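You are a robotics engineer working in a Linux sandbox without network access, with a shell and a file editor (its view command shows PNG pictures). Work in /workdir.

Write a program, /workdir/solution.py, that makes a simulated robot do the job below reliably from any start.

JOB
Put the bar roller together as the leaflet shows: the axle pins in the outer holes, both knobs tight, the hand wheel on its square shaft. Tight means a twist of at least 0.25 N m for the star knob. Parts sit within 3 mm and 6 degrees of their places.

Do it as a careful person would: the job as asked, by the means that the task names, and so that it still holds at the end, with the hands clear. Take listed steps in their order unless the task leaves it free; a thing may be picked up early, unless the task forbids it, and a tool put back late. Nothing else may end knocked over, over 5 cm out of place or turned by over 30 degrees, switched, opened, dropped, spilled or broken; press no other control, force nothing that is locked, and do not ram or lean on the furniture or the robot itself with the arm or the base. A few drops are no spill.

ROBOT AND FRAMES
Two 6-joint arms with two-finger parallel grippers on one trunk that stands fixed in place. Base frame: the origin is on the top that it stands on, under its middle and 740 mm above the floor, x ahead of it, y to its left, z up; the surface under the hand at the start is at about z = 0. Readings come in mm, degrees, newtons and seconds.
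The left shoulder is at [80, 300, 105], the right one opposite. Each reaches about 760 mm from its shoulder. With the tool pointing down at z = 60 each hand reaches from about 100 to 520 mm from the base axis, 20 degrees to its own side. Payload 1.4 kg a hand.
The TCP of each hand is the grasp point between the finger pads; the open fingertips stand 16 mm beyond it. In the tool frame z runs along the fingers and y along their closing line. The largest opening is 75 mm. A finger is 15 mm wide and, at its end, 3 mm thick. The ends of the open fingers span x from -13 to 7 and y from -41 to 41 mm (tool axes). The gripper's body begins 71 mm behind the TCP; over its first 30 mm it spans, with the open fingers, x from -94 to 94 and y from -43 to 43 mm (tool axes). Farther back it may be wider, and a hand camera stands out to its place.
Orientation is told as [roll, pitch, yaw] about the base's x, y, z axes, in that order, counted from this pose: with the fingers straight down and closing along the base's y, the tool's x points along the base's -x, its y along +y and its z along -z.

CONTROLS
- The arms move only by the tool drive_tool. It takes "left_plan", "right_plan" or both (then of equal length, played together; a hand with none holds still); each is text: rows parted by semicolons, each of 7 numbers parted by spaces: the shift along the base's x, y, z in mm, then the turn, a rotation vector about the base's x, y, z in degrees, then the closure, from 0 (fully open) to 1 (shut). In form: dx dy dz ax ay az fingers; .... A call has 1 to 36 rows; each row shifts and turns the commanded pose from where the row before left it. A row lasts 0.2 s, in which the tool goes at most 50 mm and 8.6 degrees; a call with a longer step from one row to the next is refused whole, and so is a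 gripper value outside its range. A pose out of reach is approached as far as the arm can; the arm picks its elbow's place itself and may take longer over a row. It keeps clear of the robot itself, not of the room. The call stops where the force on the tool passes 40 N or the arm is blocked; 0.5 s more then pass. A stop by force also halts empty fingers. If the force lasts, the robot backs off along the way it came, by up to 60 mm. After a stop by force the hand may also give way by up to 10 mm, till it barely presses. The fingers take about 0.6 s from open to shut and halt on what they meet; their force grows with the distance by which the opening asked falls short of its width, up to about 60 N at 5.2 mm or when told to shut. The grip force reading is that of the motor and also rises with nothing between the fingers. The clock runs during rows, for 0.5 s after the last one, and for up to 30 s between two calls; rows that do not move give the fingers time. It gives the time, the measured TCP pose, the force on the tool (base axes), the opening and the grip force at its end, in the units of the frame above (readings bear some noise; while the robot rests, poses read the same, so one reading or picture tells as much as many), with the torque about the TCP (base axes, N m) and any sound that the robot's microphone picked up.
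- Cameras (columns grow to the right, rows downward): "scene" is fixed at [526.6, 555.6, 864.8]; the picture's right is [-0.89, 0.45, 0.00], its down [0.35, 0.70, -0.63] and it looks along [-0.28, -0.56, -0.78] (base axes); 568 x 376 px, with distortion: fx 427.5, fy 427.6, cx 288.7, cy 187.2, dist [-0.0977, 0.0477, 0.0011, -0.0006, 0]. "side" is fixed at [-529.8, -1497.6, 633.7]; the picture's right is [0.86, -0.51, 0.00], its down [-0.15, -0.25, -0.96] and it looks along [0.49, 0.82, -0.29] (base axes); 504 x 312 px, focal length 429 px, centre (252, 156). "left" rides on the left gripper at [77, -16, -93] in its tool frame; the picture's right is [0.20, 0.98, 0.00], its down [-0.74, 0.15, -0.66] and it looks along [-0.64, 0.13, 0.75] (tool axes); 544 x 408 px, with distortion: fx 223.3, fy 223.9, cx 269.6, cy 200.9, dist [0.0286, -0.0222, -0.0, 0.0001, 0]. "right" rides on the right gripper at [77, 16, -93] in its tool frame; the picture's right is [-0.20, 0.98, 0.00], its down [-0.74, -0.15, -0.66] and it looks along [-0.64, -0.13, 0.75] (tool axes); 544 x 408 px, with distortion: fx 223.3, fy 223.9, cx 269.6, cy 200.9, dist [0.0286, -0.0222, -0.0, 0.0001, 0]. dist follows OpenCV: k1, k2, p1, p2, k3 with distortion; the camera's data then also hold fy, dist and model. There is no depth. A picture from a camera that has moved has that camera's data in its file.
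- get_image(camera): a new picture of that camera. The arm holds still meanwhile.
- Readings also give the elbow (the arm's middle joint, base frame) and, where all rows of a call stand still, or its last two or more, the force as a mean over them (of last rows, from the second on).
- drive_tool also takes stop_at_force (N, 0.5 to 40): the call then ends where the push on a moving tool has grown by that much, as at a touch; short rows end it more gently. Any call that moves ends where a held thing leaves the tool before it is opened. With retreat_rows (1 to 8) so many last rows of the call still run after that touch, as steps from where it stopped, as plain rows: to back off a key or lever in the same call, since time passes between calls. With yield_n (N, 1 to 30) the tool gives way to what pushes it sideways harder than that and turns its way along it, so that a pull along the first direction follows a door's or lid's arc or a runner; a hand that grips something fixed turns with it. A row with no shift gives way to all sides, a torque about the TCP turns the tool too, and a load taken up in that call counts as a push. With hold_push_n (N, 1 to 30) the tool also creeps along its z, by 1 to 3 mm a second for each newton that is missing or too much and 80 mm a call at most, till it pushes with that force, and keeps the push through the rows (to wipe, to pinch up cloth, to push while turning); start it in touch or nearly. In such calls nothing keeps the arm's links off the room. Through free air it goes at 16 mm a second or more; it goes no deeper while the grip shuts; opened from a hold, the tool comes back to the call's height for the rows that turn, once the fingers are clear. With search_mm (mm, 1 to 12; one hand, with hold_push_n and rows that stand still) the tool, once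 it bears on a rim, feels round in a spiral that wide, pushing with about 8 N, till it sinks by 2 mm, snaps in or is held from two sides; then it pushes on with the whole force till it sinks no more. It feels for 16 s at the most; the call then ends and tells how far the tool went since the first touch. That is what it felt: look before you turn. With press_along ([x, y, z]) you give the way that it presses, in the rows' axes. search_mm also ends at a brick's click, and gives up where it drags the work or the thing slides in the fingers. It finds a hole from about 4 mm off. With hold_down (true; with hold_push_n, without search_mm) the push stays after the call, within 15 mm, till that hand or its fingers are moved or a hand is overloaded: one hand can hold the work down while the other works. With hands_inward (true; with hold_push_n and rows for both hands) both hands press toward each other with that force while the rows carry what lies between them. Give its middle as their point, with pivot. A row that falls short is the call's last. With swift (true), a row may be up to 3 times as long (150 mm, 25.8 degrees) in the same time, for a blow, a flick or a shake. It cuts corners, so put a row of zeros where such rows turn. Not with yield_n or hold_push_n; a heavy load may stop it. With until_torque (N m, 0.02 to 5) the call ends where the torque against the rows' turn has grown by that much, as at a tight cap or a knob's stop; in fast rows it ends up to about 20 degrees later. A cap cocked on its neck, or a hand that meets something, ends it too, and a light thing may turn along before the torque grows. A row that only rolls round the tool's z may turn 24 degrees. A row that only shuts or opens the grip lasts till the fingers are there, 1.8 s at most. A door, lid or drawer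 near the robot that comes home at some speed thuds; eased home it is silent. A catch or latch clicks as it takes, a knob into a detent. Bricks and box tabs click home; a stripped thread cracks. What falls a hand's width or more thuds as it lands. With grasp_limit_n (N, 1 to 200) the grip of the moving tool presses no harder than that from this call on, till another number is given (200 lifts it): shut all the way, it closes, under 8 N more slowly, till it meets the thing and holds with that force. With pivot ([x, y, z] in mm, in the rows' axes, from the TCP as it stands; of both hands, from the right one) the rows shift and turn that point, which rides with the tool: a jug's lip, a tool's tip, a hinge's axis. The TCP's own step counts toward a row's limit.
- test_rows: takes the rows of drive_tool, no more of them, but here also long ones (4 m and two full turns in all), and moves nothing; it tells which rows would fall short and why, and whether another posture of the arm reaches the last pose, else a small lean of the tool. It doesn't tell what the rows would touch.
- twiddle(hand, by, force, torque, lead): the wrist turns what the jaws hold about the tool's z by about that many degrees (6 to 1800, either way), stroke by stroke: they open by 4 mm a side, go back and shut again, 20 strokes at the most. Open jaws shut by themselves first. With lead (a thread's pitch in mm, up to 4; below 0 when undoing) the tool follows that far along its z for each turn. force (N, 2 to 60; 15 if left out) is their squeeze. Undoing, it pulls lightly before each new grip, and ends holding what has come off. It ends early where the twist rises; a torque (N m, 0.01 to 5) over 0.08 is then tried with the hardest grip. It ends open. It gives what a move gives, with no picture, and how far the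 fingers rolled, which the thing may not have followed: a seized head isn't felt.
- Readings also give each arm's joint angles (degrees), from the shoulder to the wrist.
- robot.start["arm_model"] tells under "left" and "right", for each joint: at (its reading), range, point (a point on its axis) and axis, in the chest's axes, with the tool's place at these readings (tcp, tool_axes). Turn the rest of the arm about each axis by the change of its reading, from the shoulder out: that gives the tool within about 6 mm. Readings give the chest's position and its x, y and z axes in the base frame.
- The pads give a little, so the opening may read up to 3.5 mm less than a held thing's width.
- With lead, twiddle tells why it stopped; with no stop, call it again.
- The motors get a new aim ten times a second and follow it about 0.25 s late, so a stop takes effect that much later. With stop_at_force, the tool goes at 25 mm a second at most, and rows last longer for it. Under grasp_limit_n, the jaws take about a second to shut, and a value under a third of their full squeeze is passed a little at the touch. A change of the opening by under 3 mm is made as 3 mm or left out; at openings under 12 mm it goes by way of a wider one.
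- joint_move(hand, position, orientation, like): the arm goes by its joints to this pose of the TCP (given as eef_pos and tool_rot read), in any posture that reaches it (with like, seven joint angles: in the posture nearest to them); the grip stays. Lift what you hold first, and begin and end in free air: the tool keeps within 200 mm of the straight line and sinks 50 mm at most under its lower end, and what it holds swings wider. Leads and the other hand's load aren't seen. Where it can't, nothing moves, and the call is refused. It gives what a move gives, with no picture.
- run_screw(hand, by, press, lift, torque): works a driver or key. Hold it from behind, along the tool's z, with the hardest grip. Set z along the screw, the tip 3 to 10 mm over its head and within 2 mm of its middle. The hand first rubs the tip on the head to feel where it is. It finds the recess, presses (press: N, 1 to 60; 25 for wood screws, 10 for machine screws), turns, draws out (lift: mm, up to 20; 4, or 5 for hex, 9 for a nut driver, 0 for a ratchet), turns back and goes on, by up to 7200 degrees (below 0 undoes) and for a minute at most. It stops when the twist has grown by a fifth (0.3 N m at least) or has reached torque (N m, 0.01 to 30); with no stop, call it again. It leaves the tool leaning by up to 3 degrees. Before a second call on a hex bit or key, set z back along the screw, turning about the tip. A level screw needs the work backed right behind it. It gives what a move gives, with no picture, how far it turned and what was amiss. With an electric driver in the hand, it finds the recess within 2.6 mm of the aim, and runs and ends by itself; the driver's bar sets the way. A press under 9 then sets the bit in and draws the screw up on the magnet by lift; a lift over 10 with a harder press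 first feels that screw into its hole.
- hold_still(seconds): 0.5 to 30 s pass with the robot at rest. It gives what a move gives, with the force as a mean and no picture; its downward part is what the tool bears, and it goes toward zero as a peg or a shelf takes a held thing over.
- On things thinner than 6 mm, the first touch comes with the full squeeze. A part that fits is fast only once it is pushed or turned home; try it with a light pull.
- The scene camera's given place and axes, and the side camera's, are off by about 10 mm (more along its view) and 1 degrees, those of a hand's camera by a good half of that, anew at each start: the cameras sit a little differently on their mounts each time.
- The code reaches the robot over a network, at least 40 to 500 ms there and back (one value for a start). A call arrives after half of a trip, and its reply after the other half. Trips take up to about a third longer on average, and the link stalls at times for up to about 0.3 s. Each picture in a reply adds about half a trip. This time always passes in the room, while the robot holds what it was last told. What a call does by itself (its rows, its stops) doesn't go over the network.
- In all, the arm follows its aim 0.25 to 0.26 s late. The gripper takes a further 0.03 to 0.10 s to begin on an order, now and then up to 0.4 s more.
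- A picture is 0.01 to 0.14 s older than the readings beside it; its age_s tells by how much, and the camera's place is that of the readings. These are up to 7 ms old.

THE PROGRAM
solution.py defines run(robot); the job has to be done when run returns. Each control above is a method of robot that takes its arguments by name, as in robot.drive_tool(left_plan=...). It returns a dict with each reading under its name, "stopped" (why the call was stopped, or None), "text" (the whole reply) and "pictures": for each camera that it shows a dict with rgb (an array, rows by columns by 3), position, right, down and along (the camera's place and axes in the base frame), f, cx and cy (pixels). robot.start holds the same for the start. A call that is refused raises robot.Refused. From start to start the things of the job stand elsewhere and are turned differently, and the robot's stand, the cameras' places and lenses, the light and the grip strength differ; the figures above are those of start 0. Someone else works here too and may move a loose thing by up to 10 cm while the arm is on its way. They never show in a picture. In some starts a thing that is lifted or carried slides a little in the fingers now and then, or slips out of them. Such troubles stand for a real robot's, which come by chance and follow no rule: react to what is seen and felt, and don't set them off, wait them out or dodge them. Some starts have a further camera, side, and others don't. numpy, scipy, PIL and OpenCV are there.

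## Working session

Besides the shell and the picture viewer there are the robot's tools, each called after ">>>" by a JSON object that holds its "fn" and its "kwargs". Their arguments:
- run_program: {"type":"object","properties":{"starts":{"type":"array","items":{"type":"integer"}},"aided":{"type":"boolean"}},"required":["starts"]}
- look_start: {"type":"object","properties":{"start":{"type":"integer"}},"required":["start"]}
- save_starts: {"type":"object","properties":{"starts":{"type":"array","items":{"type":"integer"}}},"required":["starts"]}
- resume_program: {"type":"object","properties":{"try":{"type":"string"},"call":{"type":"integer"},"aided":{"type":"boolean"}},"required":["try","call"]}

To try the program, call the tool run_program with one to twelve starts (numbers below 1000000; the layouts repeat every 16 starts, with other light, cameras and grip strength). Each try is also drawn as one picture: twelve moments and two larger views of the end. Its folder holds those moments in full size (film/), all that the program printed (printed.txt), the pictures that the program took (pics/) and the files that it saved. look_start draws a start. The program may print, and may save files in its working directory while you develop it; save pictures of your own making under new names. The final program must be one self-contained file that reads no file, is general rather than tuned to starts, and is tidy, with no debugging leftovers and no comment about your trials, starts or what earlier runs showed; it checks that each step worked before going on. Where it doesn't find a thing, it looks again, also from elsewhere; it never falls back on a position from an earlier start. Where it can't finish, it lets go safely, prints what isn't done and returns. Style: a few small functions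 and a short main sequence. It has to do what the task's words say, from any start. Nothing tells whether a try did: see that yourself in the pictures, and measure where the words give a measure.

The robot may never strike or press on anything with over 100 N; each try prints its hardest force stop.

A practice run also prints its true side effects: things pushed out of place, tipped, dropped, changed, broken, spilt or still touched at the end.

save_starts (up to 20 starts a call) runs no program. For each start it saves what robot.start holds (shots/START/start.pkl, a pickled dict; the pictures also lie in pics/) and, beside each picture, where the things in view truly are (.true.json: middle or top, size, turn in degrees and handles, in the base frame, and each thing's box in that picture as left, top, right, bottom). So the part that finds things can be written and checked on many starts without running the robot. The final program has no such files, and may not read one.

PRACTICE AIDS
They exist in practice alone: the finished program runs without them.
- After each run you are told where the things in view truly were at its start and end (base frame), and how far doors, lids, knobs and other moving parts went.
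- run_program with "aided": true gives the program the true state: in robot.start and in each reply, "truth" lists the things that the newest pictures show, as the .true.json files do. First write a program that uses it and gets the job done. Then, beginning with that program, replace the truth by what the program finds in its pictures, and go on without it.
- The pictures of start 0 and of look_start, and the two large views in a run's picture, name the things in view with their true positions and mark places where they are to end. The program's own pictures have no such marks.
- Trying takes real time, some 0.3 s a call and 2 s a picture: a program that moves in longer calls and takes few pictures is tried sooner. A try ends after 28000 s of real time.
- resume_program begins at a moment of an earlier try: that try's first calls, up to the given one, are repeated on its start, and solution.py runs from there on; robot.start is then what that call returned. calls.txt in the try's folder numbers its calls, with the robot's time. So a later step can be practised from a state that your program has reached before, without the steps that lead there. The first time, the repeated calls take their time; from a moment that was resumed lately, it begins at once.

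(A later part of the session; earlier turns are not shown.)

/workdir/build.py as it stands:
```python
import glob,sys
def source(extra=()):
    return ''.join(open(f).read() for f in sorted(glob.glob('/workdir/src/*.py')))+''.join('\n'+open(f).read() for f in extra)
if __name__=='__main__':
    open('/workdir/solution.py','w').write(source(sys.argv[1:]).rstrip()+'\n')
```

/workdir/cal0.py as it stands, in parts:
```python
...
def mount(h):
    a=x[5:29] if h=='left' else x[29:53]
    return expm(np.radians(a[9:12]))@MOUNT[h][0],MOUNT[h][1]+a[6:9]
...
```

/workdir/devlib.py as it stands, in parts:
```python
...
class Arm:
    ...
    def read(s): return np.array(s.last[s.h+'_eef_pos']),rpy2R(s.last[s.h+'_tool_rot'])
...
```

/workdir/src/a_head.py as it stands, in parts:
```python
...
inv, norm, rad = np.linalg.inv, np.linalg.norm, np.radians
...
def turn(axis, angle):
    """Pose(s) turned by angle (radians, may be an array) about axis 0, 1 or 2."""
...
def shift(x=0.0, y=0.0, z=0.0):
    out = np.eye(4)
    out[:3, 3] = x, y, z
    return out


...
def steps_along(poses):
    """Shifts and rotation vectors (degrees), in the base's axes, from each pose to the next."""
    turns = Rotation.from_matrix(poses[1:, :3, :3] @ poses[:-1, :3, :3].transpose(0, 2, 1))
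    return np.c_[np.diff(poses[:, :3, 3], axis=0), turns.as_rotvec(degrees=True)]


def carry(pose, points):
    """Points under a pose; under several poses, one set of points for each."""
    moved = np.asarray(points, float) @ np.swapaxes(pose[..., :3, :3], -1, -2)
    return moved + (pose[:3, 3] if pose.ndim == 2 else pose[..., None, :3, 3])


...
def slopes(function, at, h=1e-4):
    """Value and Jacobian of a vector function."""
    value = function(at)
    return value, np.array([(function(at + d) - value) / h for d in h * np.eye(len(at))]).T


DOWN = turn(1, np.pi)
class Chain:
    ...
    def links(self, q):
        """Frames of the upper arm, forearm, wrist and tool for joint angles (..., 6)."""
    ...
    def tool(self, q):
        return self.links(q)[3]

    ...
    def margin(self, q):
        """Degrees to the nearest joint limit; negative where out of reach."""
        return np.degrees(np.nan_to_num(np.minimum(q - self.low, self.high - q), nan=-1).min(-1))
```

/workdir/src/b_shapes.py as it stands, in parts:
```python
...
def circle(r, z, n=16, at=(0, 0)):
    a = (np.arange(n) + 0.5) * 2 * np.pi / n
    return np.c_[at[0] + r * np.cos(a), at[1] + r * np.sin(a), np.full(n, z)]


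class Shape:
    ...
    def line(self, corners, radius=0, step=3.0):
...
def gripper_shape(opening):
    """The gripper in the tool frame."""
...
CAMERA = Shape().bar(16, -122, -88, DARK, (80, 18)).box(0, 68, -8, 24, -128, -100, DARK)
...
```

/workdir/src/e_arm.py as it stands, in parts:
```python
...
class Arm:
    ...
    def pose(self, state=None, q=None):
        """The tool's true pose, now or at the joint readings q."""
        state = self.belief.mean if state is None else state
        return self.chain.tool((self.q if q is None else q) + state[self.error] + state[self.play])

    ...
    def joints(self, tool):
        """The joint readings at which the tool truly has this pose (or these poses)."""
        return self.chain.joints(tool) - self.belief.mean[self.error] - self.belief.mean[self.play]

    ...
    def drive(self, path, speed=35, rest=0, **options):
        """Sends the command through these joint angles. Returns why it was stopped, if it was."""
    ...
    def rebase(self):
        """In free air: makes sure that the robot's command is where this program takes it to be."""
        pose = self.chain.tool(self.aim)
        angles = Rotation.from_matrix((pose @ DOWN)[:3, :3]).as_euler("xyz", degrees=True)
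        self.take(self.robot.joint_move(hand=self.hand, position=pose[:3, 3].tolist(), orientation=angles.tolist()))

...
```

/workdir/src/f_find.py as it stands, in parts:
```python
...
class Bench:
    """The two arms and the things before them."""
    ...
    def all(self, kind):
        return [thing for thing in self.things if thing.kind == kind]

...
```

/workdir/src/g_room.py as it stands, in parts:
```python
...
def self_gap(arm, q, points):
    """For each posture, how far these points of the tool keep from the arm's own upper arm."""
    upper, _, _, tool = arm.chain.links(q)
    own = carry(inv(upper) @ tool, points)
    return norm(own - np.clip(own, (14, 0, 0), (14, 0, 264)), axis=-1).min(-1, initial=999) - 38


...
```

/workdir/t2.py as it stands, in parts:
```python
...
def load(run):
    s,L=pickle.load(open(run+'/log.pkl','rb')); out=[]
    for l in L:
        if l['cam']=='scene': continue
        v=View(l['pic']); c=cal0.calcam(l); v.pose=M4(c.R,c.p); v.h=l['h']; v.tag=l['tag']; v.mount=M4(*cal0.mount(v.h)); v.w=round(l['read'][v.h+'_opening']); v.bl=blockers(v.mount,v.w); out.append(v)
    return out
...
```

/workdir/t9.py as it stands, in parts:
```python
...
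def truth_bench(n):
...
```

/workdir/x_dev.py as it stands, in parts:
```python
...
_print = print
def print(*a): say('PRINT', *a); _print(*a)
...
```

```bash
cd /workdir && ls shots | tr '\n' ' '; echo; cat t9.py; cat x_exp.py; cat t19.py | head -40
```

```text
0 1 10 11 12 13 14 15 2 3 4 5 6 7 8 9 
from t7 import *
SEATS={'pin':PIN_HOLES,'idle roller':PIN_HOLES,'drive roller':[DRIVE_HOLE],'cover':[(0,0)],'knob':STUDS,'wheel':[DRIVE_HOLE]}
BASES={0:(315,-79),1:(214,-178),2:(315,-78),3:(316,-131),4:(265,-180),5:(316,21),6:(322,-25),7:(315,25),8:(325,-182),9:(315,-180),10:(316,-70),11:(316,-83),12:(318,-62),13:(318,-181),14:(317,-81),15:(316,-179)}
def truth_bench(n):
    s=pickle.load(open(f'shots/{n}/start.pkl','rb')); r=R(); r.start=s; b=Bench(r); T=truths(n)
    b.base.put(shift(*BASES[n]),ON_TABLE)
    for t in b.things[1:]:
        x=[x for x in T if x['name']==NAMES.get(t.kind,t.kind)][0]; T.remove(x); yaw=rad(x['yaw']+(90 if t.kind in('cover','leaflet') else 0))
        p=shift(*x['centre'][:2],5 if t.kind=='pin' else 0)@turn(2,yaw)@shift({'cover':-27,'leaflet':-96}.get(t.kind,0))
        if x['tilt']>45: p=shift(*x['centre'][:2])@turn(2,rad(-16))@shift(-50.5,0,22)@ON_SIDE
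        t.put(p,ON_TABLE)
    for a in b.arms: a.q=a.aim=PARK
    return b
def _permits(arm,tools):
    return self_gap(arm,arm.joints(tools),np.r_[gripper_shape(48).skin,CAMERA.skin*[1,np.sign(arm.mount[1,3]),1]]).min()>0
Arm.permits=_permits
def _x():
    return b
if __name__=='__main__':
  for n in map(int,sys.argv[1:]):
    b=truth_bench(n); out=[]; t0=time.time()
    def move(b,p): out.append('EARLY %s%.1f t%.0f '%(p.arm.hand[0],p.cost,lean_of(DOWN@p.grasp))+fmt(p.seat)); p.part.put(p.seat,ON_TABLE)
    import S; S.move=move; make_way(b)
    for kind,ats in SEATS.items():
        for at in ats:
          for rep in range(3):
            seat=b.base.pose()@shift(*at,JOBS[kind].height); t1=time.time()
            try: p=choose(b,[t for t in b.all(kind) if t.parent is not b.base],seat@turn(2,rad(JOBS[kind].turns)))
            except Trouble: out.append(kind[:2]+' NONE'); break
            out.append(kind[:2]+(' %s%.1f t%.0f r%.0f/%.0f'%(p.arm.hand[0],p.cost,lean_of(DOWN@p.grasp),*[np.degrees(p.arm.joints(x@p.grasp)[5]) for x in(p.part.pose(),p.seat)]))+('' if p.stroke else ' RELAY'+fmt(p.seat)+'%.0fs'%(time.time()-t1)))
            if p.stroke: p.part.put(inv(b.base.pose())@p.seat,ON_TABLE,b.base); break
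            p.part.put(p.seat,ON_TABLE)
    print(n,' | '.join(out),'%.0fs'%(time.time()-t0),flush=True)
def experiment(robot):
    b = Bench(robot); arm = b.arms[1]; arm.rebase(); out = []
    arm.drive([rad([0, -5, 95, 85, 90, 0])], rest=1); arm.rebase()
    here = arm.chain.tool(arm.aim)
    for side in (0, 15, -15):
      for tilt in (-40, -30, -20, -10, 0, 10, 20, 30):
        for yaw in (-100, -80, -60, -40, -20, 0, 30, 60, 90):
            R = turn(2, rad(yaw)) @ turn(0, rad(side)) @ turn(1, -rad(tilt)) @ DOWN
            rs = np.r_[220, np.arange(170, 55, -4)]
            poses = np.array([here, shift(300, -300, 80) @ R] + [shift(60 + r, -300, 24) @ R for r in rs])
            if arm.chain.margin(arm.chain.joints(poses[3])) < 0: continue
            plan = ";".join(" ".join(f"{v:.4f}" for v in (*row, 0.36)) for row in steps_along(poses))
            r = robot._r.test_rows(right_plan=plan)
            out.append((side, tilt, yaw, rs, poses, r['text']))
    pickle.dump(out, open('oracle.pkl', 'wb')); _print(len(out)); _print(out[3][-1][:900])
from t9 import *
import re,collections
O=pickle.load(open('runs/020_start8/oracle.pkl','rb')); b=truth_bench(8); arm=b.arms[1]; tab={}; D=[]
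for side,tilt,yaw,rs,poses,text in O:
    m=re.search(r'short: row ([\d, ]+) \(row \d+: ([^;]*);',text)
    if not m: tab[side,tilt,yaw]=' <58 '; continue
    rows=[int(x) for x in m[1].split(',')]; k=rows[-1]
    while k-1 in rows: k-=1
    body='body' in m[2] and rows[0]==k
    r=rs[max(k-3,0)]   # last good radius
    tab[side,tilt,yaw]='%4d%s'%(r,' ' if body else 'j' if 'joint' in m[2] else '?')
    if body and k>4: D.append((arm.chain.joints(poses[k-1]),arm.chain.joints(poses[k]),(side,tilt,yaw)))
pickle.dump(D,open('oracle_q.pkl','wb'))
if __name__=='__main__':
  for side in (0,15,-15):
    print('side',side,'yaw',(-100, -80, -60, -40, -20, 0, 30, 60, 90))
    for tilt in (-40, -30, -20, -10, 0, 10, 20, 30): print('%3d'%tilt,' '.join(tab.get((side,tilt,y),'  -- ') for y in (-100, -80, -60, -40, -20, 0, 30, 60, 90)))
```

```bash
cd /workdir && python3 -c "
import pickle,numpy as np
v,f,c=pickle.load(open('runs/021_start1/log.pkl','rb'))
for n,name,kw,r in c:
    if n in (180,182,183,184,185,192,200,202): print(n,name,kw.get('right_plan'),r.get('right_eef_pos'))
    if n in (169,170): print(n,r['text'])
s=pickle.load(open('shots/1/start.pkl','rb')); print(s['arm_model']['right'])
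"
```

```text
169 every row is in reach
170 every row is in reach
180 drive_tool 1.4598 -2.4836 -6.0501 -2.0191 -1.0192 0.0327 0.3200 [40.2, -156.0, 62.8]
182 drive_tool 0.4557 -4.6132 -10.7605 -0.6437 0.1117 -0.6914 0.3200;0.4236 -1.1624 -6.7883 -0.1356 0.0083 -0.0751 0.3200;0.5264 -1.3727 -6.6961 -0.1356 0.0083 -0.0753 0.3200;0.4203 -1.1601 -6.7577 -0.1356 0.0083 -0.0751 0.3200;0.5256 -1.3761 -6.6557 -0.1356 0.0083 -0.0753 0.3200 [41.1, -157.0, 38.9]
183 drive_tool 1.5155 -3.6185 -10.4970 -0.9172 -0.2432 -0.2569 0.3200;1.7780 -4.1913 -10.2313 -0.9173 -0.2425 -0.2602 0.3200;2.0284 -4.7511 -9.9306 -0.9174 -0.2417 -0.2634 0.3200;0.2370 -1.8908 -8.5369 0.0041 0.2725 -0.2386 0.3200 [41.2, -156.9, 38.9]
184 drive_tool 1.1332 -3.0967 -8.6148 -0.8308 -0.1887 -0.2462 0.3200;1.3114 -3.4865 -8.4356 -0.8307 -0.1887 -0.2492 0.3200;1.4829 -3.8692 -8.2366 -0.8306 -0.1886 -0.2522 0.3200;1.6475 -4.2440 -8.0182 -0.8305 -0.1887 -0.2552 0.3200;0.2442 -2.0604 -8.4736 0.0057 0.2702 -0.2409 0.3200 [41.2, -156.9, 38.9]
185 drive_tool 1.1703 -3.5242 -9.3307 -0.9737 -0.1955 -0.3001 0.3200;1.3794 -3.9860 -9.1124 -0.9735 -0.1958 -0.3046 0.3200;1.5796 -4.4384 -8.8685 -0.9733 -0.1962 -0.3091 0.3200;1.7706 -4.8801 -8.5997 -0.9730 -0.1967 -0.3136 0.3200;0.2989 -2.1845 -8.4107 0.0062 0.2685 -0.2432 0.3200 [41.2, -156.9, 38.9]
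192 drive_tool 0.8370 -4.0838 -9.9194 -1.1852 -0.1065 -0.4386 0.3200;1.0686 -4.6071 -9.6602 -1.1846 -0.1089 -0.4474 0.3200;1.2889 -5.1184 -9.3699 -1.1839 -0.1116 -0.4562 0.3200;1.4975 -5.6162 -9.0494 -1.1831 -0.1143 -0.4647 0.3200;1.6938 -6.0989 -8.6997 -1.1823 -0.1173 -0.4732 0.3200;-0.2824 -1.2290 -7.4889 0.2714 0.3654 -0.2351 0.3200 [41.3, -157.0, 38.8]
200 drive_tool 0.0000 0.0000 0.0000 0.0000 0.0000 0.0000 1.0000 [41.6, -157.5, 38.5]
202 drive_tool 2.4349 -4.8207 -9.0558 -1.4323 -0.7234 0.0000 1.0000;2.6837 -5.3133 -8.7316 -1.4323 -0.7234 0.0000 1.0000;2.9243 -5.7898 -8.3765 -1.4323 -0.7234 -0.0000 1.0000;3.1561 -6.2487 -7.9915 -1.4323 -0.7234 -0.0000 1.0000;-1.0498 2.0786 8.8416 0.0000 -0.0000 -0.0000 1.0000 [41.6, -157.6, 38.2]
{'at': [0.54, 25.45, 0.0, 73.71, 81.5, 89.33, 0.64], 'range': [[-148.0, 173.0], [-88.0, 118.0], [0.0, 0.0], [2.0, 175.0], [-88.0, 88.0], [2.0, 178.0], [-118.0, 118.0]], 'point': [[60.0, -300.0, -40.9], [80.0, -299.8, 0.0], [80.0, -299.8, 0.0], [193.4, -298.7, 238.4], [444.8, -296.4, 258.7], [483.5, -296.0, 184.2], [443.6, -296.0, 149.4]], 'axis': [[0.0, 0.0, 1.0], [-0.0094, 1.0, 0.0], [0.0, 0.0, 0.0], [-0.0094, 1.0, 0.0], [-0.0094, 1.0, 0.0], [-0.9999, -0.0094, 0.0115], [-0.0116, 0.0116, -0.9999]], 'slides': [False, False, False, False, False, False, False], 'tcp': [398.1, -294.4, 18.9], 'tool_axes': [[-0.9999, 0.0018, 0.0116], [0.0019, 0.9999, 0.0116], [-0.0116, 0.0116, -0.9999]]}
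```

```bash
cd /workdir && cat > x_orc.py <<'EOF'
def experiment(robot):
    b = Bench(robot); out = []; rng = np.random.default_rng(5)
    for arm, count in ((b.arms[1], 1500), (b.arms[0], 300)):
        arm.rebase(); arm.drive([rad([0, -5, 95, 85, 90, 0])], rest=1); arm.rebase()
        here = arm.chain.tool(arm.aim); n = 0
        body = np.r_[gripper_shape(48).skin, CAMERA.skin * [1, np.sign(arm.mount[1, 3]), 1]][::3]
        while n < count:
            az, roll, tilt, side, z = rng.uniform(-100, 100), rng.uniform(-115, 115), rng.uniform(-60, 40), rng.normal() * 14, rng.choice([rng.uniform(10, 80), rng.uniform(10, 220)], p=[0.6, 0.4])
            R = turn(1, -rad(tilt)) @ turn(0, rad(side)) @ turn(2, rad(roll)) @ DOWN
            rs = np.arange(260, 20, -4.0)
            poses = np.array([shift(*arm.chain.foot[:2]) @ turn(2, rad(az)) @ shift(r, 0, z) @ R for r in rs])
            q = arm.chain.joints(poses); ok = arm.chain.margin(q) > 0.5
            gap = np.where(ok, self_gap(arm, np.nan_to_num(q), body), -99)
            k = np.flatnonzero(ok & (gap > 45))
            if not len(k): continue
            first = k[-1]; last = first
            while last + 1 < len(rs) and ok[last + 1] and last - first < 26: last += 1
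            if gap[first:last + 1].min() > 0: continue
            lead = arm.chain.tool(np.linspace(arm.aim, q[first], 8))[:-1]
            seq = np.r_[lead, poses[first:last + 1]]
            plan = ";".join(" ".join(f"{v:.4f}" for v in (*row, 0.36)) for row in steps_along(seq))
            try: r = robot._r.test_rows(**{arm.hand + '_plan': plan})
            except robot.Refused as e: _print('refused', str(e)[:100]); n += 1; continue
            out.append((arm.hand, (az, roll, tilt, side, z), seq, r['text'])); n += 1
    pickle.dump(out, open('oracle.pkl', 'wb')); _print(len(out))
    for o in out[:4]: _print(o[-1][:400])
EOF
python3 build.py x_dev.py x_orc.py
```

```text
(no output)
```

>>> {"fn": "run_program", "kwargs": {"starts": [8], "aided": true}}

```text
start 8: the program ran to its end; ended at 597 s after 1806 calls; force stops 0; side effects: none; picture: runs/022_start8/film.png
truly, at the start (base frame, mm): axle pin middle [317.0, 167.0, 39.0], turned -108.0 degrees; idle roller middle [452.0, 195.0, 15.0], turned 129.0 degrees; axle pin middle [304.0, 124.0, 39.0], turned -108.0 degrees; idle roller middle [73.0, -119.0, 15.0], turned 87.0 degrees; drive roller middle [382.0, 21.0, 22.0], turned 74.0 degrees; cover plate middle [219.0, -442.0, 15.0], turned -6.0 degrees; hand wheel middle [498.0, -422.0, 14.0], turned -44.0 degrees; star knob middle [144.0, -330.0, 11.0], turned 1.0 degrees; star knob middle [231.0, -220.0, 11.0], turned -12.0 degrees; axle block middle [298.0, 105.0, 11.0], turned -108.0 degrees; leaflet middle [556.0, -69.0, 133.0], turned -88.0 degrees
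truly, at the end (base frame, mm): axle pin middle [317.0, 167.0, 39.0], turned -108.0 degrees; idle roller middle [452.0, 195.0, 15.0], turned 129.0 degrees; axle pin middle [304.0, 124.0, 39.0], turned -108.0 degrees; idle roller middle [73.0, -119.0, 15.0], turned 87.0 degrees; drive roller middle [382.0, 21.0, 22.0], turned 74.0 degrees; cover plate middle [219.0, -442.0, 15.0], turned -6.0 degrees; hand wheel middle [498.0, -422.0, 14.0], turned -44.0 degrees; star knob middle [144.0, -330.0, 11.0], turned 1.0 degrees; star knob middle [231.0, -220.0, 11.0], turned -12.0 degrees; axle block middle [298.0, 105.0, 11.0], turned -108.0 degrees; leaflet middle [556.0, -69.0, 133.0], turned -88.0 degrees
1800
right hand would fall short: row 11, 12, 13, 14, 15, 16, 17, 18, 19, 20, 21, 22, 23, 24, 25, 26, 27, 28, 29, 30, 31, 32, 33 (row 11: the arm would meet the robot's body; short by 3.0 mm and 0.0 degrees; no clear posture reaches the last pose from here)
right hand would fall short: row 7, 8, 9, 10, 11, 12, 13, 14, 15, 16, 17, 18, 19, 20, 21, 22, 23, 24, 25, 26, 27, 28, 29, 30, 31, 32, 33 (row 7: the arm would meet the robot's body; short by 15.0 mm and 10.0 degrees; no clear posture reaches the last pose from here)
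right hand would fall short: row 17, 18, 19, 20, 21, 22, 23, 24, 25, 26, 27, 28, 29, 30, 31, 32, 33 (row 17: the arm would meet the robot's body; short by 4.0 mm and 0.0 degrees; no clear posture reaches the last pose from here)
right hand would fall short: row 21, 22, 23, 24, 25, 26, 27, 28, 29, 30, 31, 32, 33 (row 21: the arm would meet the robot's body; short by 5.0 mm and 0.0 degrees; no clear posture reaches the last pose from here)
calls 6 sim 500 s cpu 10 s
```

```bash
cd /workdir && cat t7.py | head -30; cat > t20.py <<'EOF'
from t9 import *
import re
O=pickle.load(open('runs/022_start8/oracle.pkl','rb')); b=truth_bench(8); A=dict(left=b.arms[0],right=b.arms[1]); D=[]; clear=[]; other=0; lead=0
for hand,p,seq,text in O:
    arm=A[hand]
    m=re.search(r'short: row ([\d, ]+) \(row \d+: ([^;]*); short by ([\d.]+) mm',text)
    if not m: clear.append((hand,arm.chain.joints(seq[-1]),p)); continue
    k=int(m[1].split(',')[0])
    if k<=7: lead+=1; continue
    if 'body' not in m[2]: other+=1; continue
    f=np.clip(1-float(m[3])/4,0,1); pose=seq[k-1].copy(); pose[:3,3]+=f*(seq[k]-seq[k-1])[:3,3]
    D.append((hand,arm.chain.joints(pose),p,float(m[3])))
print(len(D),len(clear),other,lead)
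pickle.dump((D,clear),open('oracle2.pkl','wb'))
body=lambda arm: np.r_[gripper_shape(48).skin,CAMERA.skin*[1,np.sign(arm.mount[1,3]),1]]
for hand in A:
    g=np.array([self_gap(A[hand],q,body(A[hand])) for h,q,p,s in D if h==hand]); print(hand,np.percentile(g,[0,5,25,50,75,95,100]))
print(np.unique([d[3] for d in D],return_counts=True))
EOF
python3 t20.py
```

```text
from S import *
import time,sys,os
class R: pass
NAMES={'wheel':'hand wheel','cover':'cover plate','block':'axle block','knob':'star knob','pin':'axle pin'}
def setup(n):
    s,L=survey(n); r=R(); r.start=s; b=Bench(r)
    for a in b.arms:
        V=[a.view(l['pic']) for l in L if l['h']==a.hand]; a.learn_camera(V); b.views=getattr(b,'views',[])+V
    return b
def fmt(p): return '(%.0f,%.0f,%.0f°%s)'%(p[0,3],p[1,3],np.degrees(yaw_of(p)),' L' if lean_of(p)>45 else '')
def err(t,n):
    c={'cover':(27,0,0),'leaflet':(96,0,0),'drive roller':(0,0,50.5)}.get(t.kind,(0,0,0)); p=carry(t.pose(),c)
    T=[x for x in truths(n) if x['name']==NAMES.get(t.kind,t.kind)]
    if not T: return None
    x=min(T,key=lambda x:norm(p[:2]-x['centre'][:2])); dy=np.degrees(yaw_of(t.pose()))-x['yaw']-(90 if t.kind in('cover','leaflet') else 0)
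    return np.r_[p[:2]-x['centre'][:2],wrap(dy,{'knob':72,'wheel':90,'drive roller':90,'idle roller':1e-6}.get(t.kind,360))]
if __name__=='__main__':
    for n in map(int,sys.argv[1:]):
        t0=time.time(); b=setup(n); out=[]
        for t in b.things[:int(os.environ.get('N',10))]:
            ok=b.find(t,b.views,spread(20,20,.3,.1,.1,5) if t is b.base else ON_TABLE); r=sorted(b.ranking,key=lambda r:-r[0]-r[1]); e=err(t,n)
            far=[x for x in r if norm((x[2]-r[0][2])[:2,3])>35][:1]
            out.append(f"{t.kind[:2]}{'' if ok else '!!'} {r[0][0]:.2f}/{r[0][1]:.2f}"+(f"[{far[0][0]:.1f}/{far[0][1]:.1f}]" if far else '')+('' if e is None else '(%.0f,%.0f,%.0f)'%tuple(e)))
        print(n,' '.join(out).replace('0.','.'),'%.0fs'%(time.time()-t0),flush=True)
1545 56 0 199
left [-21.59  -9.69   0.84   6.3   12.35  38.71  47.98]
right [-23.26 -10.57  -0.42   5.5   12.66  39.3   47.78]
(array([3., 4., 5., 6., 7., 8.]), array([227, 689, 265, 228, 127,   9]))
```

```bash
cd /workdir && sed -i 's/f=np.clip(1-float(m\[3\])\/4,0,1)/f=1-float(m[3])\/4/' t20.py && sed -i 's/if k<=7: lead+=1/if k<=8: lead+=1/' t20.py && python3 t20.py && cat > t21.py <<'EOF'
from t9 import *
D,clear=pickle.load(open('oracle2.pkl','rb')); b=truth_bench(8); arm=b.arms[1]
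Q=np.array([q for h,q,p,s in D if h=='right']); P=np.array([p for h,q,p,s in D if h=='right'])
body=np.r_[gripper_shape(48).skin,CAMERA.skin]
upper,fore,wrist,tool=arm.chain.links(Q)
own=carry(inv(upper)@tool,body); d=norm(own-np.clip(own,(14,0,0),(14,0,264)),axis=-1)-38
k=d.argmin(1); g=d.min(1); near=own[np.arange(len(k)),k]; hp=body[k]
img=np.full((900,1500,3),255,np.uint8)
def col(v): v=np.clip(v/20,-1,1); return (int(255*max(-v,0)),int(160*(1-abs(v))),int(255*max(v,0)))
def plot(xy,ox,oy,s,lab):
    for (x,y),v in zip(xy,g): cv2.circle(img,(int(ox+s*x+np.random.randn()),int(oy-s*y+np.random.randn())),2,col(v),-1)
    cv2.line(img,(ox-100,oy),(ox+100,oy),(0,0,0)); cv2.line(img,(ox,oy-100),(ox,oy+100),(0,0,0)); cv2.putText(img,lab,(ox-60,oy+20),0,0.5,(0,0,0))
plot(near[:,[0,2]],80,620,2,'upper x,z'); plot(near[:,[1,2]],480,620,2,'upper y,z')
plot(hp[:,[0,2]],950,60,2,'tool x,z'); plot(hp[:,[0,1]],950,520,2,'tool x,y')
plot(np.c_[P[:,1],g*3],1300,760,1.5,'roll')
cv2.imwrite('v/m.png',img)
print(np.degrees(Q[:,1:5]).min(0),np.degrees(Q[:,1:5]).max(0))
EOF
python3 t21.py
```

```text
1527 56 0 217
left [-21.59  -9.73   1.27   6.8   12.71  38.68  46.41]
right [-23.26 -10.51   0.06   6.14  12.92  37.2   47.33]
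(array([3., 4., 5., 6., 7., 8.]), array([223, 683, 260, 225, 127,   9]))
[-73.58 115.4   22.38  44.13] [ 33.92 170.15  86.77 137.76]
```

View /workdir/v/m.png

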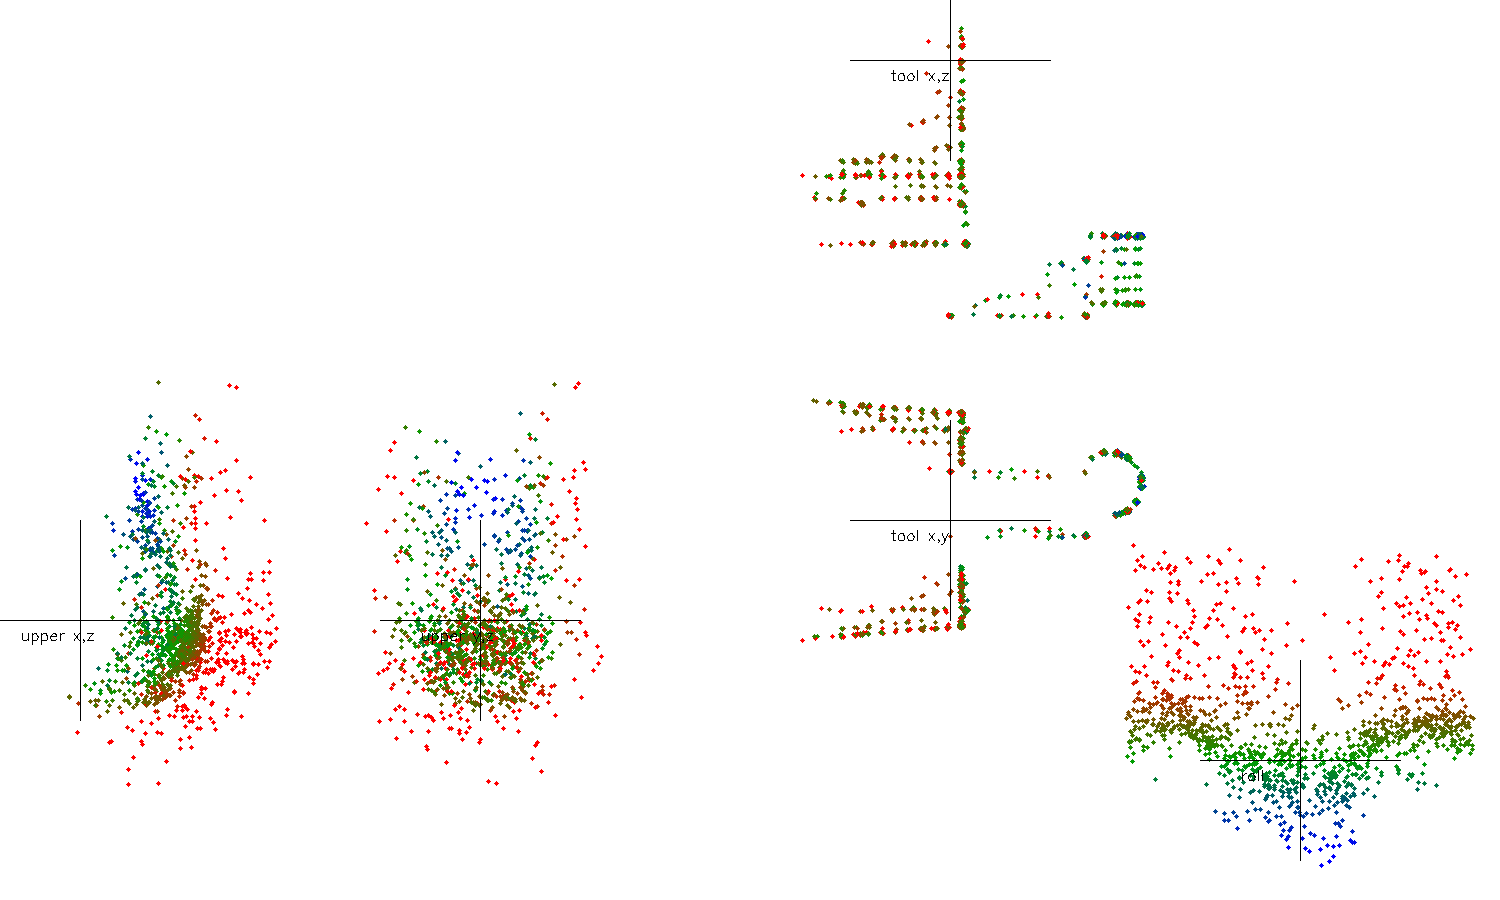

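```bash
cd /workdir && cat >> t21.py <<'EOF'
img[:]=255
w=tool[:,:3,3]-arm.chain.foot*[1,1,0]
plot(w[:,:2],300,300,1.5,'tcp xy'); plot(np.c_[np.hypot(w[:,0],w[:,1]),w[:,2]],650,500,2,'r z'); plot(np.c_[P[:,0],g*3],1300,300,1.5,'az'); plot(np.c_[P[:,2],g*3],1300,760,2,'tilt');plot(np.c_[P[:,3],g*3],900,760,2,'side');plot(np.c_[np.degrees(Q[:,2])-140,g*3],300,760,4,'elbow')
cv2.imwrite('v/m.png',img)
EOF
python3 t21.py
```

```text
[-73.58 115.4   22.38  44.13] [ 33.92 170.15  86.77 137.76]
```

View /workdir/v/m.png

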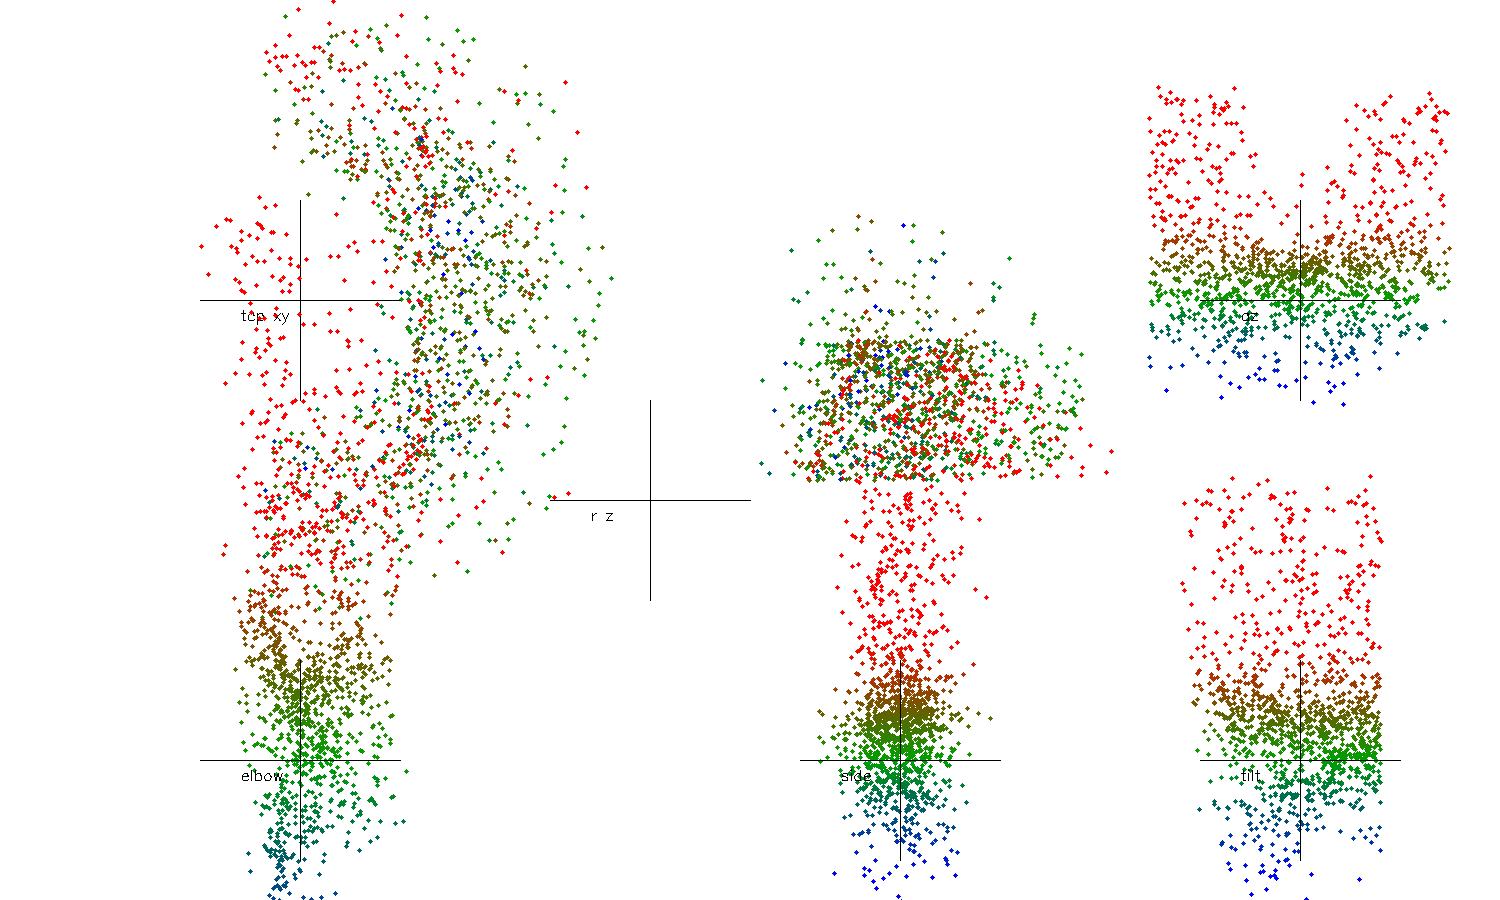

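```bash
cd /workdir && cat > t22.py <<'EOF'
from t9 import *
import re
O=pickle.load(open('runs/022_start8/oracle.pkl','rb')); b=truth_bench(8); arm=b.arms[1]
D,clear=pickle.load(open('oracle2.pkl','rb'))
Q=np.array([q for h,q,p,s in D if h=='right']+[q for h,q,p in clear if h=='right'])
body=np.r_[gripper_shape(48).skin,CAMERA.skin]
upper,fore,wrist,tool=arm.chain.links(Q)
w=(carry(tool,body)-arm.chain.foot*[1,1,0]).reshape(-1,3)
img=np.full((900,1500,3),255,np.uint8)
for i,z in enumerate((0,20,40,60,80,100,120,150)):
    s=w[(np.abs(w[:,2]-z)<4)&(np.abs(w[:,:2])<180).all(1)]; ox,oy=130+370*(i%4),220+440*(i//4)
    for x,y in s[:,:2]*1.2: 
        if x>-100: img[int(oy-y),int(ox+x)]=0
    for k in (-100,-50,0,50,100): cv2.line(img,(ox-30,int(oy-1.2*k)),(ox+120,int(oy-1.2*k)),(0,0,255))
    for k in (0,50,100): cv2.line(img,(int(ox+1.2*k),oy-120),(int(ox+1.2*k),oy+120),(0,0,255))
    cv2.putText(img,'z=%d'%z,(ox-110,oy),0,0.6,(255,0,0))
cv2.imwrite('v/m.png',img)
EOF
python3 t22.py
```

```text
(no output)
```

View /workdir/v/m.png

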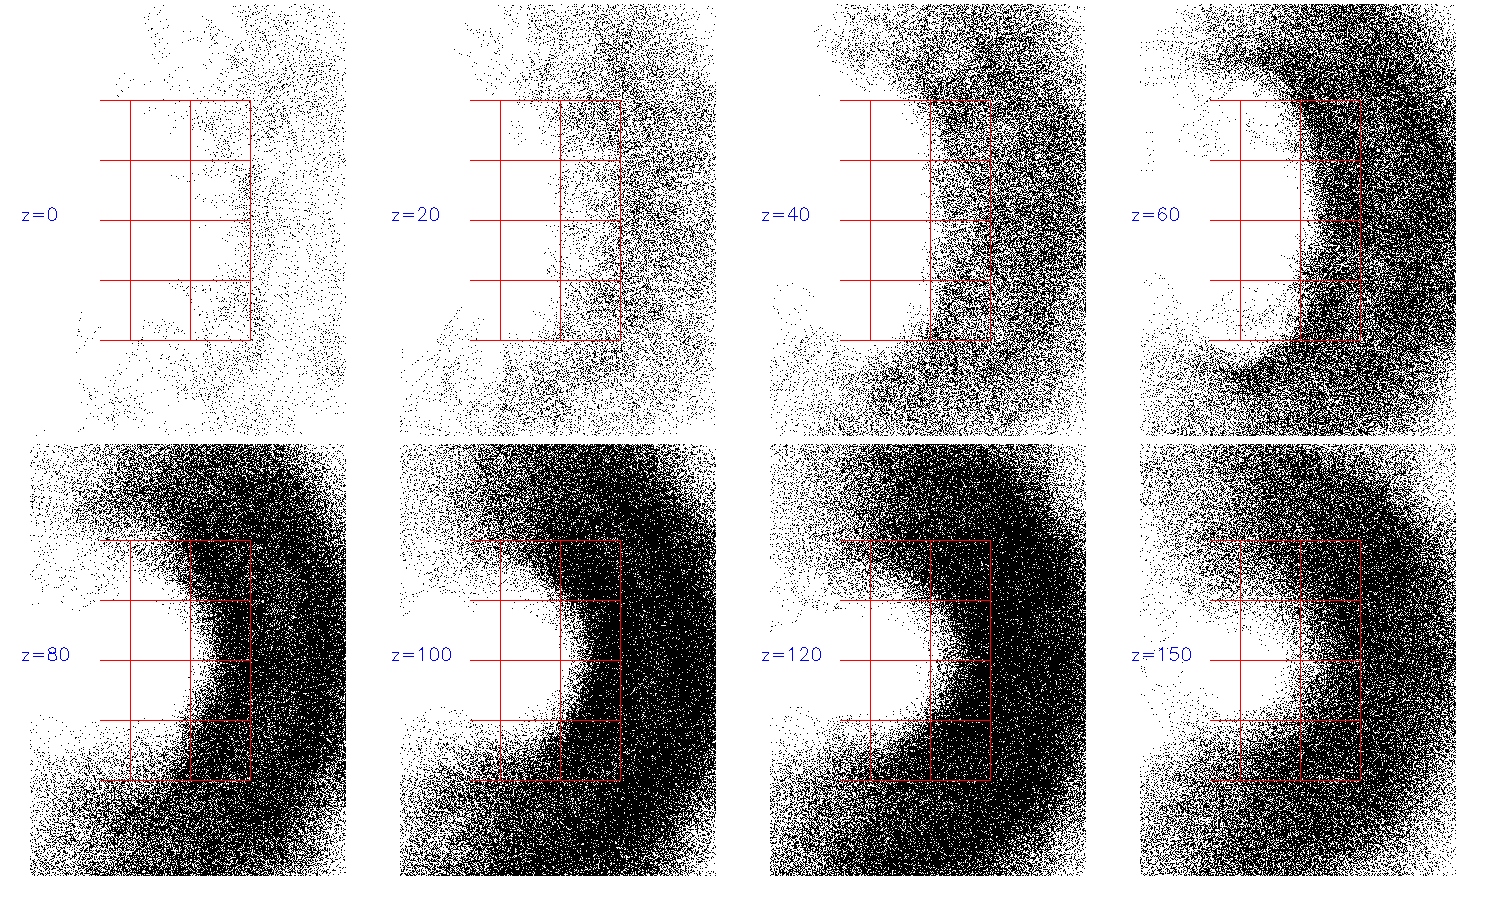

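```bash
cd /workdir && cat > t23.py <<'EOF'
from t9 import *
from scipy.optimize import least_squares
D,clear=pickle.load(open('oracle2.pkl','rb')); b=truth_bench(8); arm=b.arms[1]
Q=np.array([q for h,q,p,s in D if h=='right']); P=np.array([p for h,q,p,s in D if h=='right'])
nf=len(gripper_shape(48).skin)
body=np.r_[gripper_shape(48).skin,CAMERA.skin]
upper,fore,wrist,tool=arm.chain.links(Q)
own=np.float32(carry(inv(upper)@tool,body)); w=np.float32(carry(tool,body)-arm.chain.foot*[1,1,0])
l1=np.float32(carry(inv(shift(*arm.chain.foot)@turn(2,Q[:,0]))@tool,body))
def box(p,lo,hi,r):
    d=np.maximum(np.float32(lo)-p,p-np.float32(hi)); return np.sqrt((np.maximum(d,0)**2).sum(-1))+np.minimum(d.max(-1),0)-r
def parts(x):
    return np.array([box(w,(-x[0],-x[1],-50),(x[0],x[1],x[2]),x[3]), box(l1,(-20,-x[5],x[6]),(x[4],x[5],x[7]),x[8]), box(own,(-10,-x[10],0),(x[9],x[10],264),x[11])])
x0=np.array([36,100,55,8, 30,15,-20,0,30, 10,20,15.])
def res(x): return np.r_[parts(x).min((0,2)),0.05*(x-x0)]
r=least_squares(res,x0,loss='soft_l1',f_scale=2,diff_step=0.02,max_nfev=25,x_scale=5); x=r.x; print(x.round(1))
d=parts(x); g=d.min((0,2)); which=d.min(2).argmin(0); k=d.min(0).argmin(1); hp=body[k]
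for i in range(3):
    for nm,m in (('finger',(k<nf)&(hp[:,2]>-64)),('body',(k<nf)&(hp[:,2]<=-64)),('cam',k>=nf)):
        s=(which==i)&m
        if s.sum(): print(i,nm,s.sum(),np.percentile(g[s],[0,5,25,50,75,95,100]).round(1))
img=np.full((900,1500,3),255,np.uint8)
def col(v): v=np.clip(v/10,-1,1); return (int(255*max(-v,0)),int(160*(1-abs(v))),int(255*max(v,0)))
def plot(xy,ox,oy,s,lab,m=slice(None)):
    for (x,y),v in zip(xy[m],g[m]): cv2.circle(img,(int(ox+s*x+np.random.randn()),int(oy-s*y+np.random.randn())),2,col(v),-1)
    cv2.line(img,(ox-100,oy),(ox+100,oy),(0,0,0)); cv2.line(img,(ox,oy-100),(ox,oy+100),(0,0,0)); cv2.putText(img,lab,(ox-60,oy+20),0,0.5,(0,0,0))
I=np.arange(len(k))
plot(own[I,k][:,[0,2]],80,350,2,'upper x,z',which==2); plot(own[I,k][:,[1,2]],380,350,2,'upper y,z',which==2)
plot(l1[I,k][:,[0,2]],80,650,2,'l1 x,z',which==1); plot(l1[I,k][:,[1,2]],380,650,2,'l1 y,z',which==1)
plot(hp[:,[0,2]],850,60,2,'tool x,z'); plot(hp[:,[0,1]],850,520,2,'tool x,y')
plot(w[I,k][:,:2],1300,260,2,'foot xy',which==0); plot(w[I,k][:,1:],1250,800,2,'foot yz',which==0)
cv2.imwrite('v/m.png',img)
EOF
time python3 t23.py
```

```text
[  37.7  128.8   71.5  -31.3  174.2 -182.2  -35.6   -0.   182.3    1.2    8.3   27.7]
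1 finger 626 [-0.2 -0.2 -0.1 -0.1  0.   0.6  9.7]
1 body 559 [-0.2 -0.2 -0.1 -0.1  0.   1.2 10.4]
1 cam 60 [-0.2 -0.2 -0.1 -0.   0.1  2.   5.4]
2 finger 1 [13.6 13.6 13.6 13.6 13.6 13.6 13.6]
2 body 1 [-0.3 -0.3 -0.3 -0.3 -0.3 -0.3 -0.3]
2 cam 29 [-6.4 -4.8 -2.5 -0.2  2.5 12.2 13.3]
real	2m15.308s
user	2m9.352s
sys	0m8.437s
```

View /workdir/v/m.png

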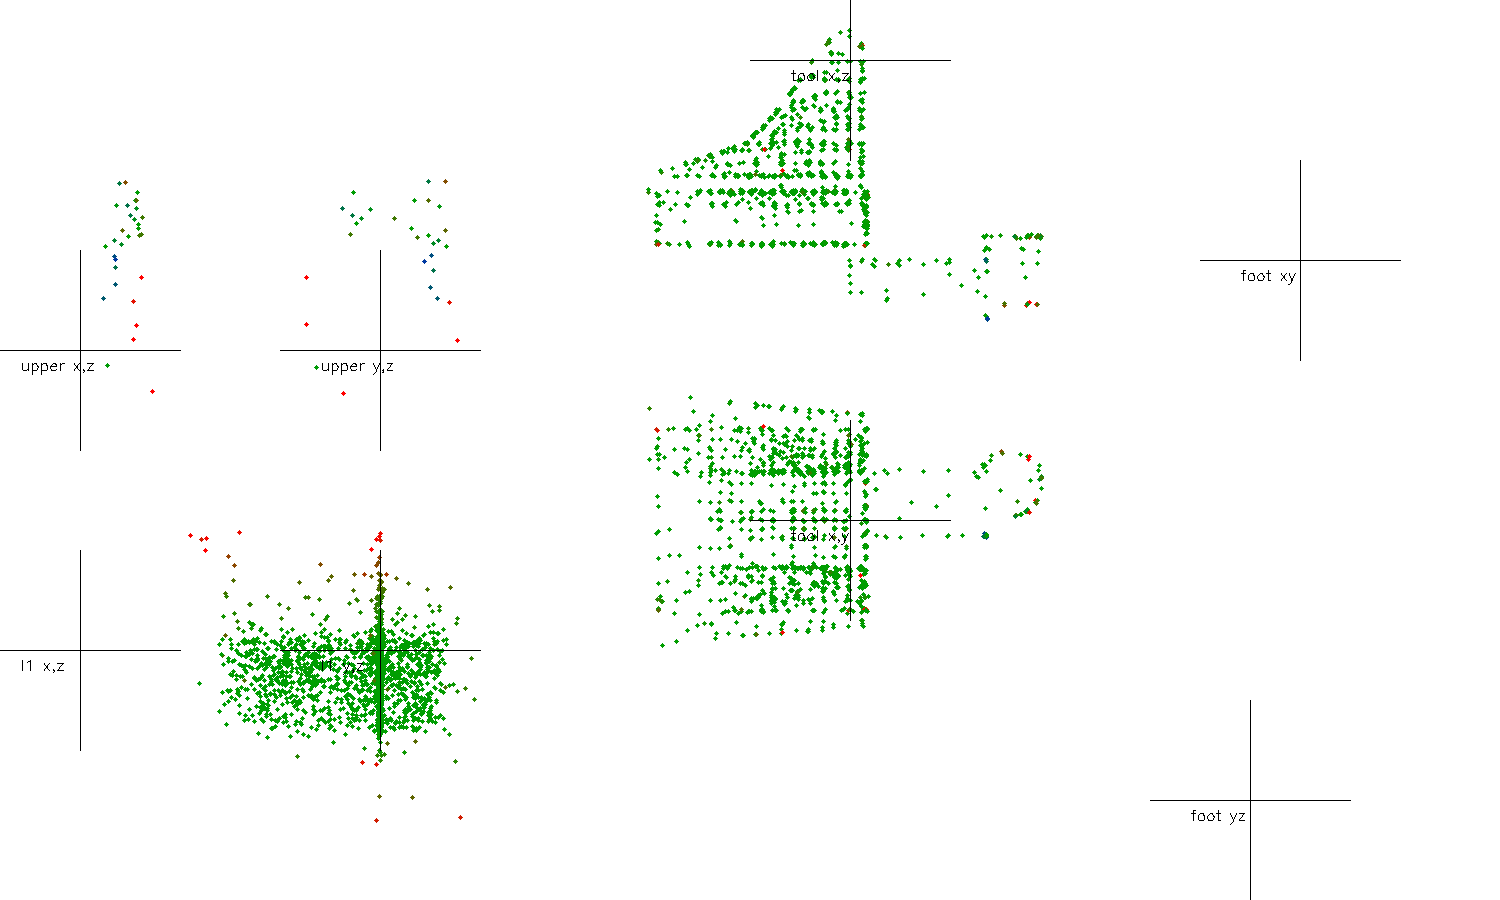

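```bash
cd /workdir && python3 - <<'EOF'
s=open('t23.py').read()
s=s.replace("r=least_squares(res,x0,loss='soft_l1',f_scale=2,diff_step=0.02,max_nfev=25,x_scale=5)","""keep=np.argsort(parts(x0).min(0),1)[:,:150]; I=np.arange(len(Q))[:,None]; own,w,l1=own[I,keep],w[I,keep],l1[I,keep]
r=least_squares(res,x0,loss='soft_l1',f_scale=2,jac=lambda x:slopes(res,x,0.3)[1],max_nfev=40,x_scale=5,bounds=([5,50,10,0, 0,0,-60,-30,0, -9,0,0],[60,130,90,40, 70,60,0,50,60, 40,50,50]))""")
s=s.replace("hp=body[k]","kk=k; k=keep[np.arange(len(k)),k]; hp=body[k]").replace("I=np.arange(len(k))\n","I=np.arange(len(k)); k=kk\n")
open('t23.py','w').write(s)
EOF
time python3 t23.py
```

```text
[ 42.9 113.4  62.8   0.   48.6   0.  -23.6  17.6  25.3  -1.4  11.4  33.2]
0 finger 431 [-34.9 -14.   -4.6  -0.    4.9  11.6  16.9]
0 body 23 [-15.6 -11.7  -7.3  -6.2  -1.3   2.9   3.1]
0 cam 21 [-13.4 -13.1 -10.5  -4.9  -2.1   0.7   3.4]
1 finger 281 [-12.6  -5.2  -1.    1.5   3.8   8.1  15.6]
1 body 216 [-19.5 -12.3  -5.   -0.    2.9   6.2  10.7]
1 cam 184 [-14.8  -9.   -5.7  -2.7   0.8   4.3   8.1]
2 body 3 [-7.  -6.9 -6.4 -5.9 -1.1  2.7  3.7]
2 cam 117 [-11.7  -6.7  -2.4  -0.2   2.7   8.   12.3]
real	0m6.964s
user	0m8.358s
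sys	0m0.200s
```

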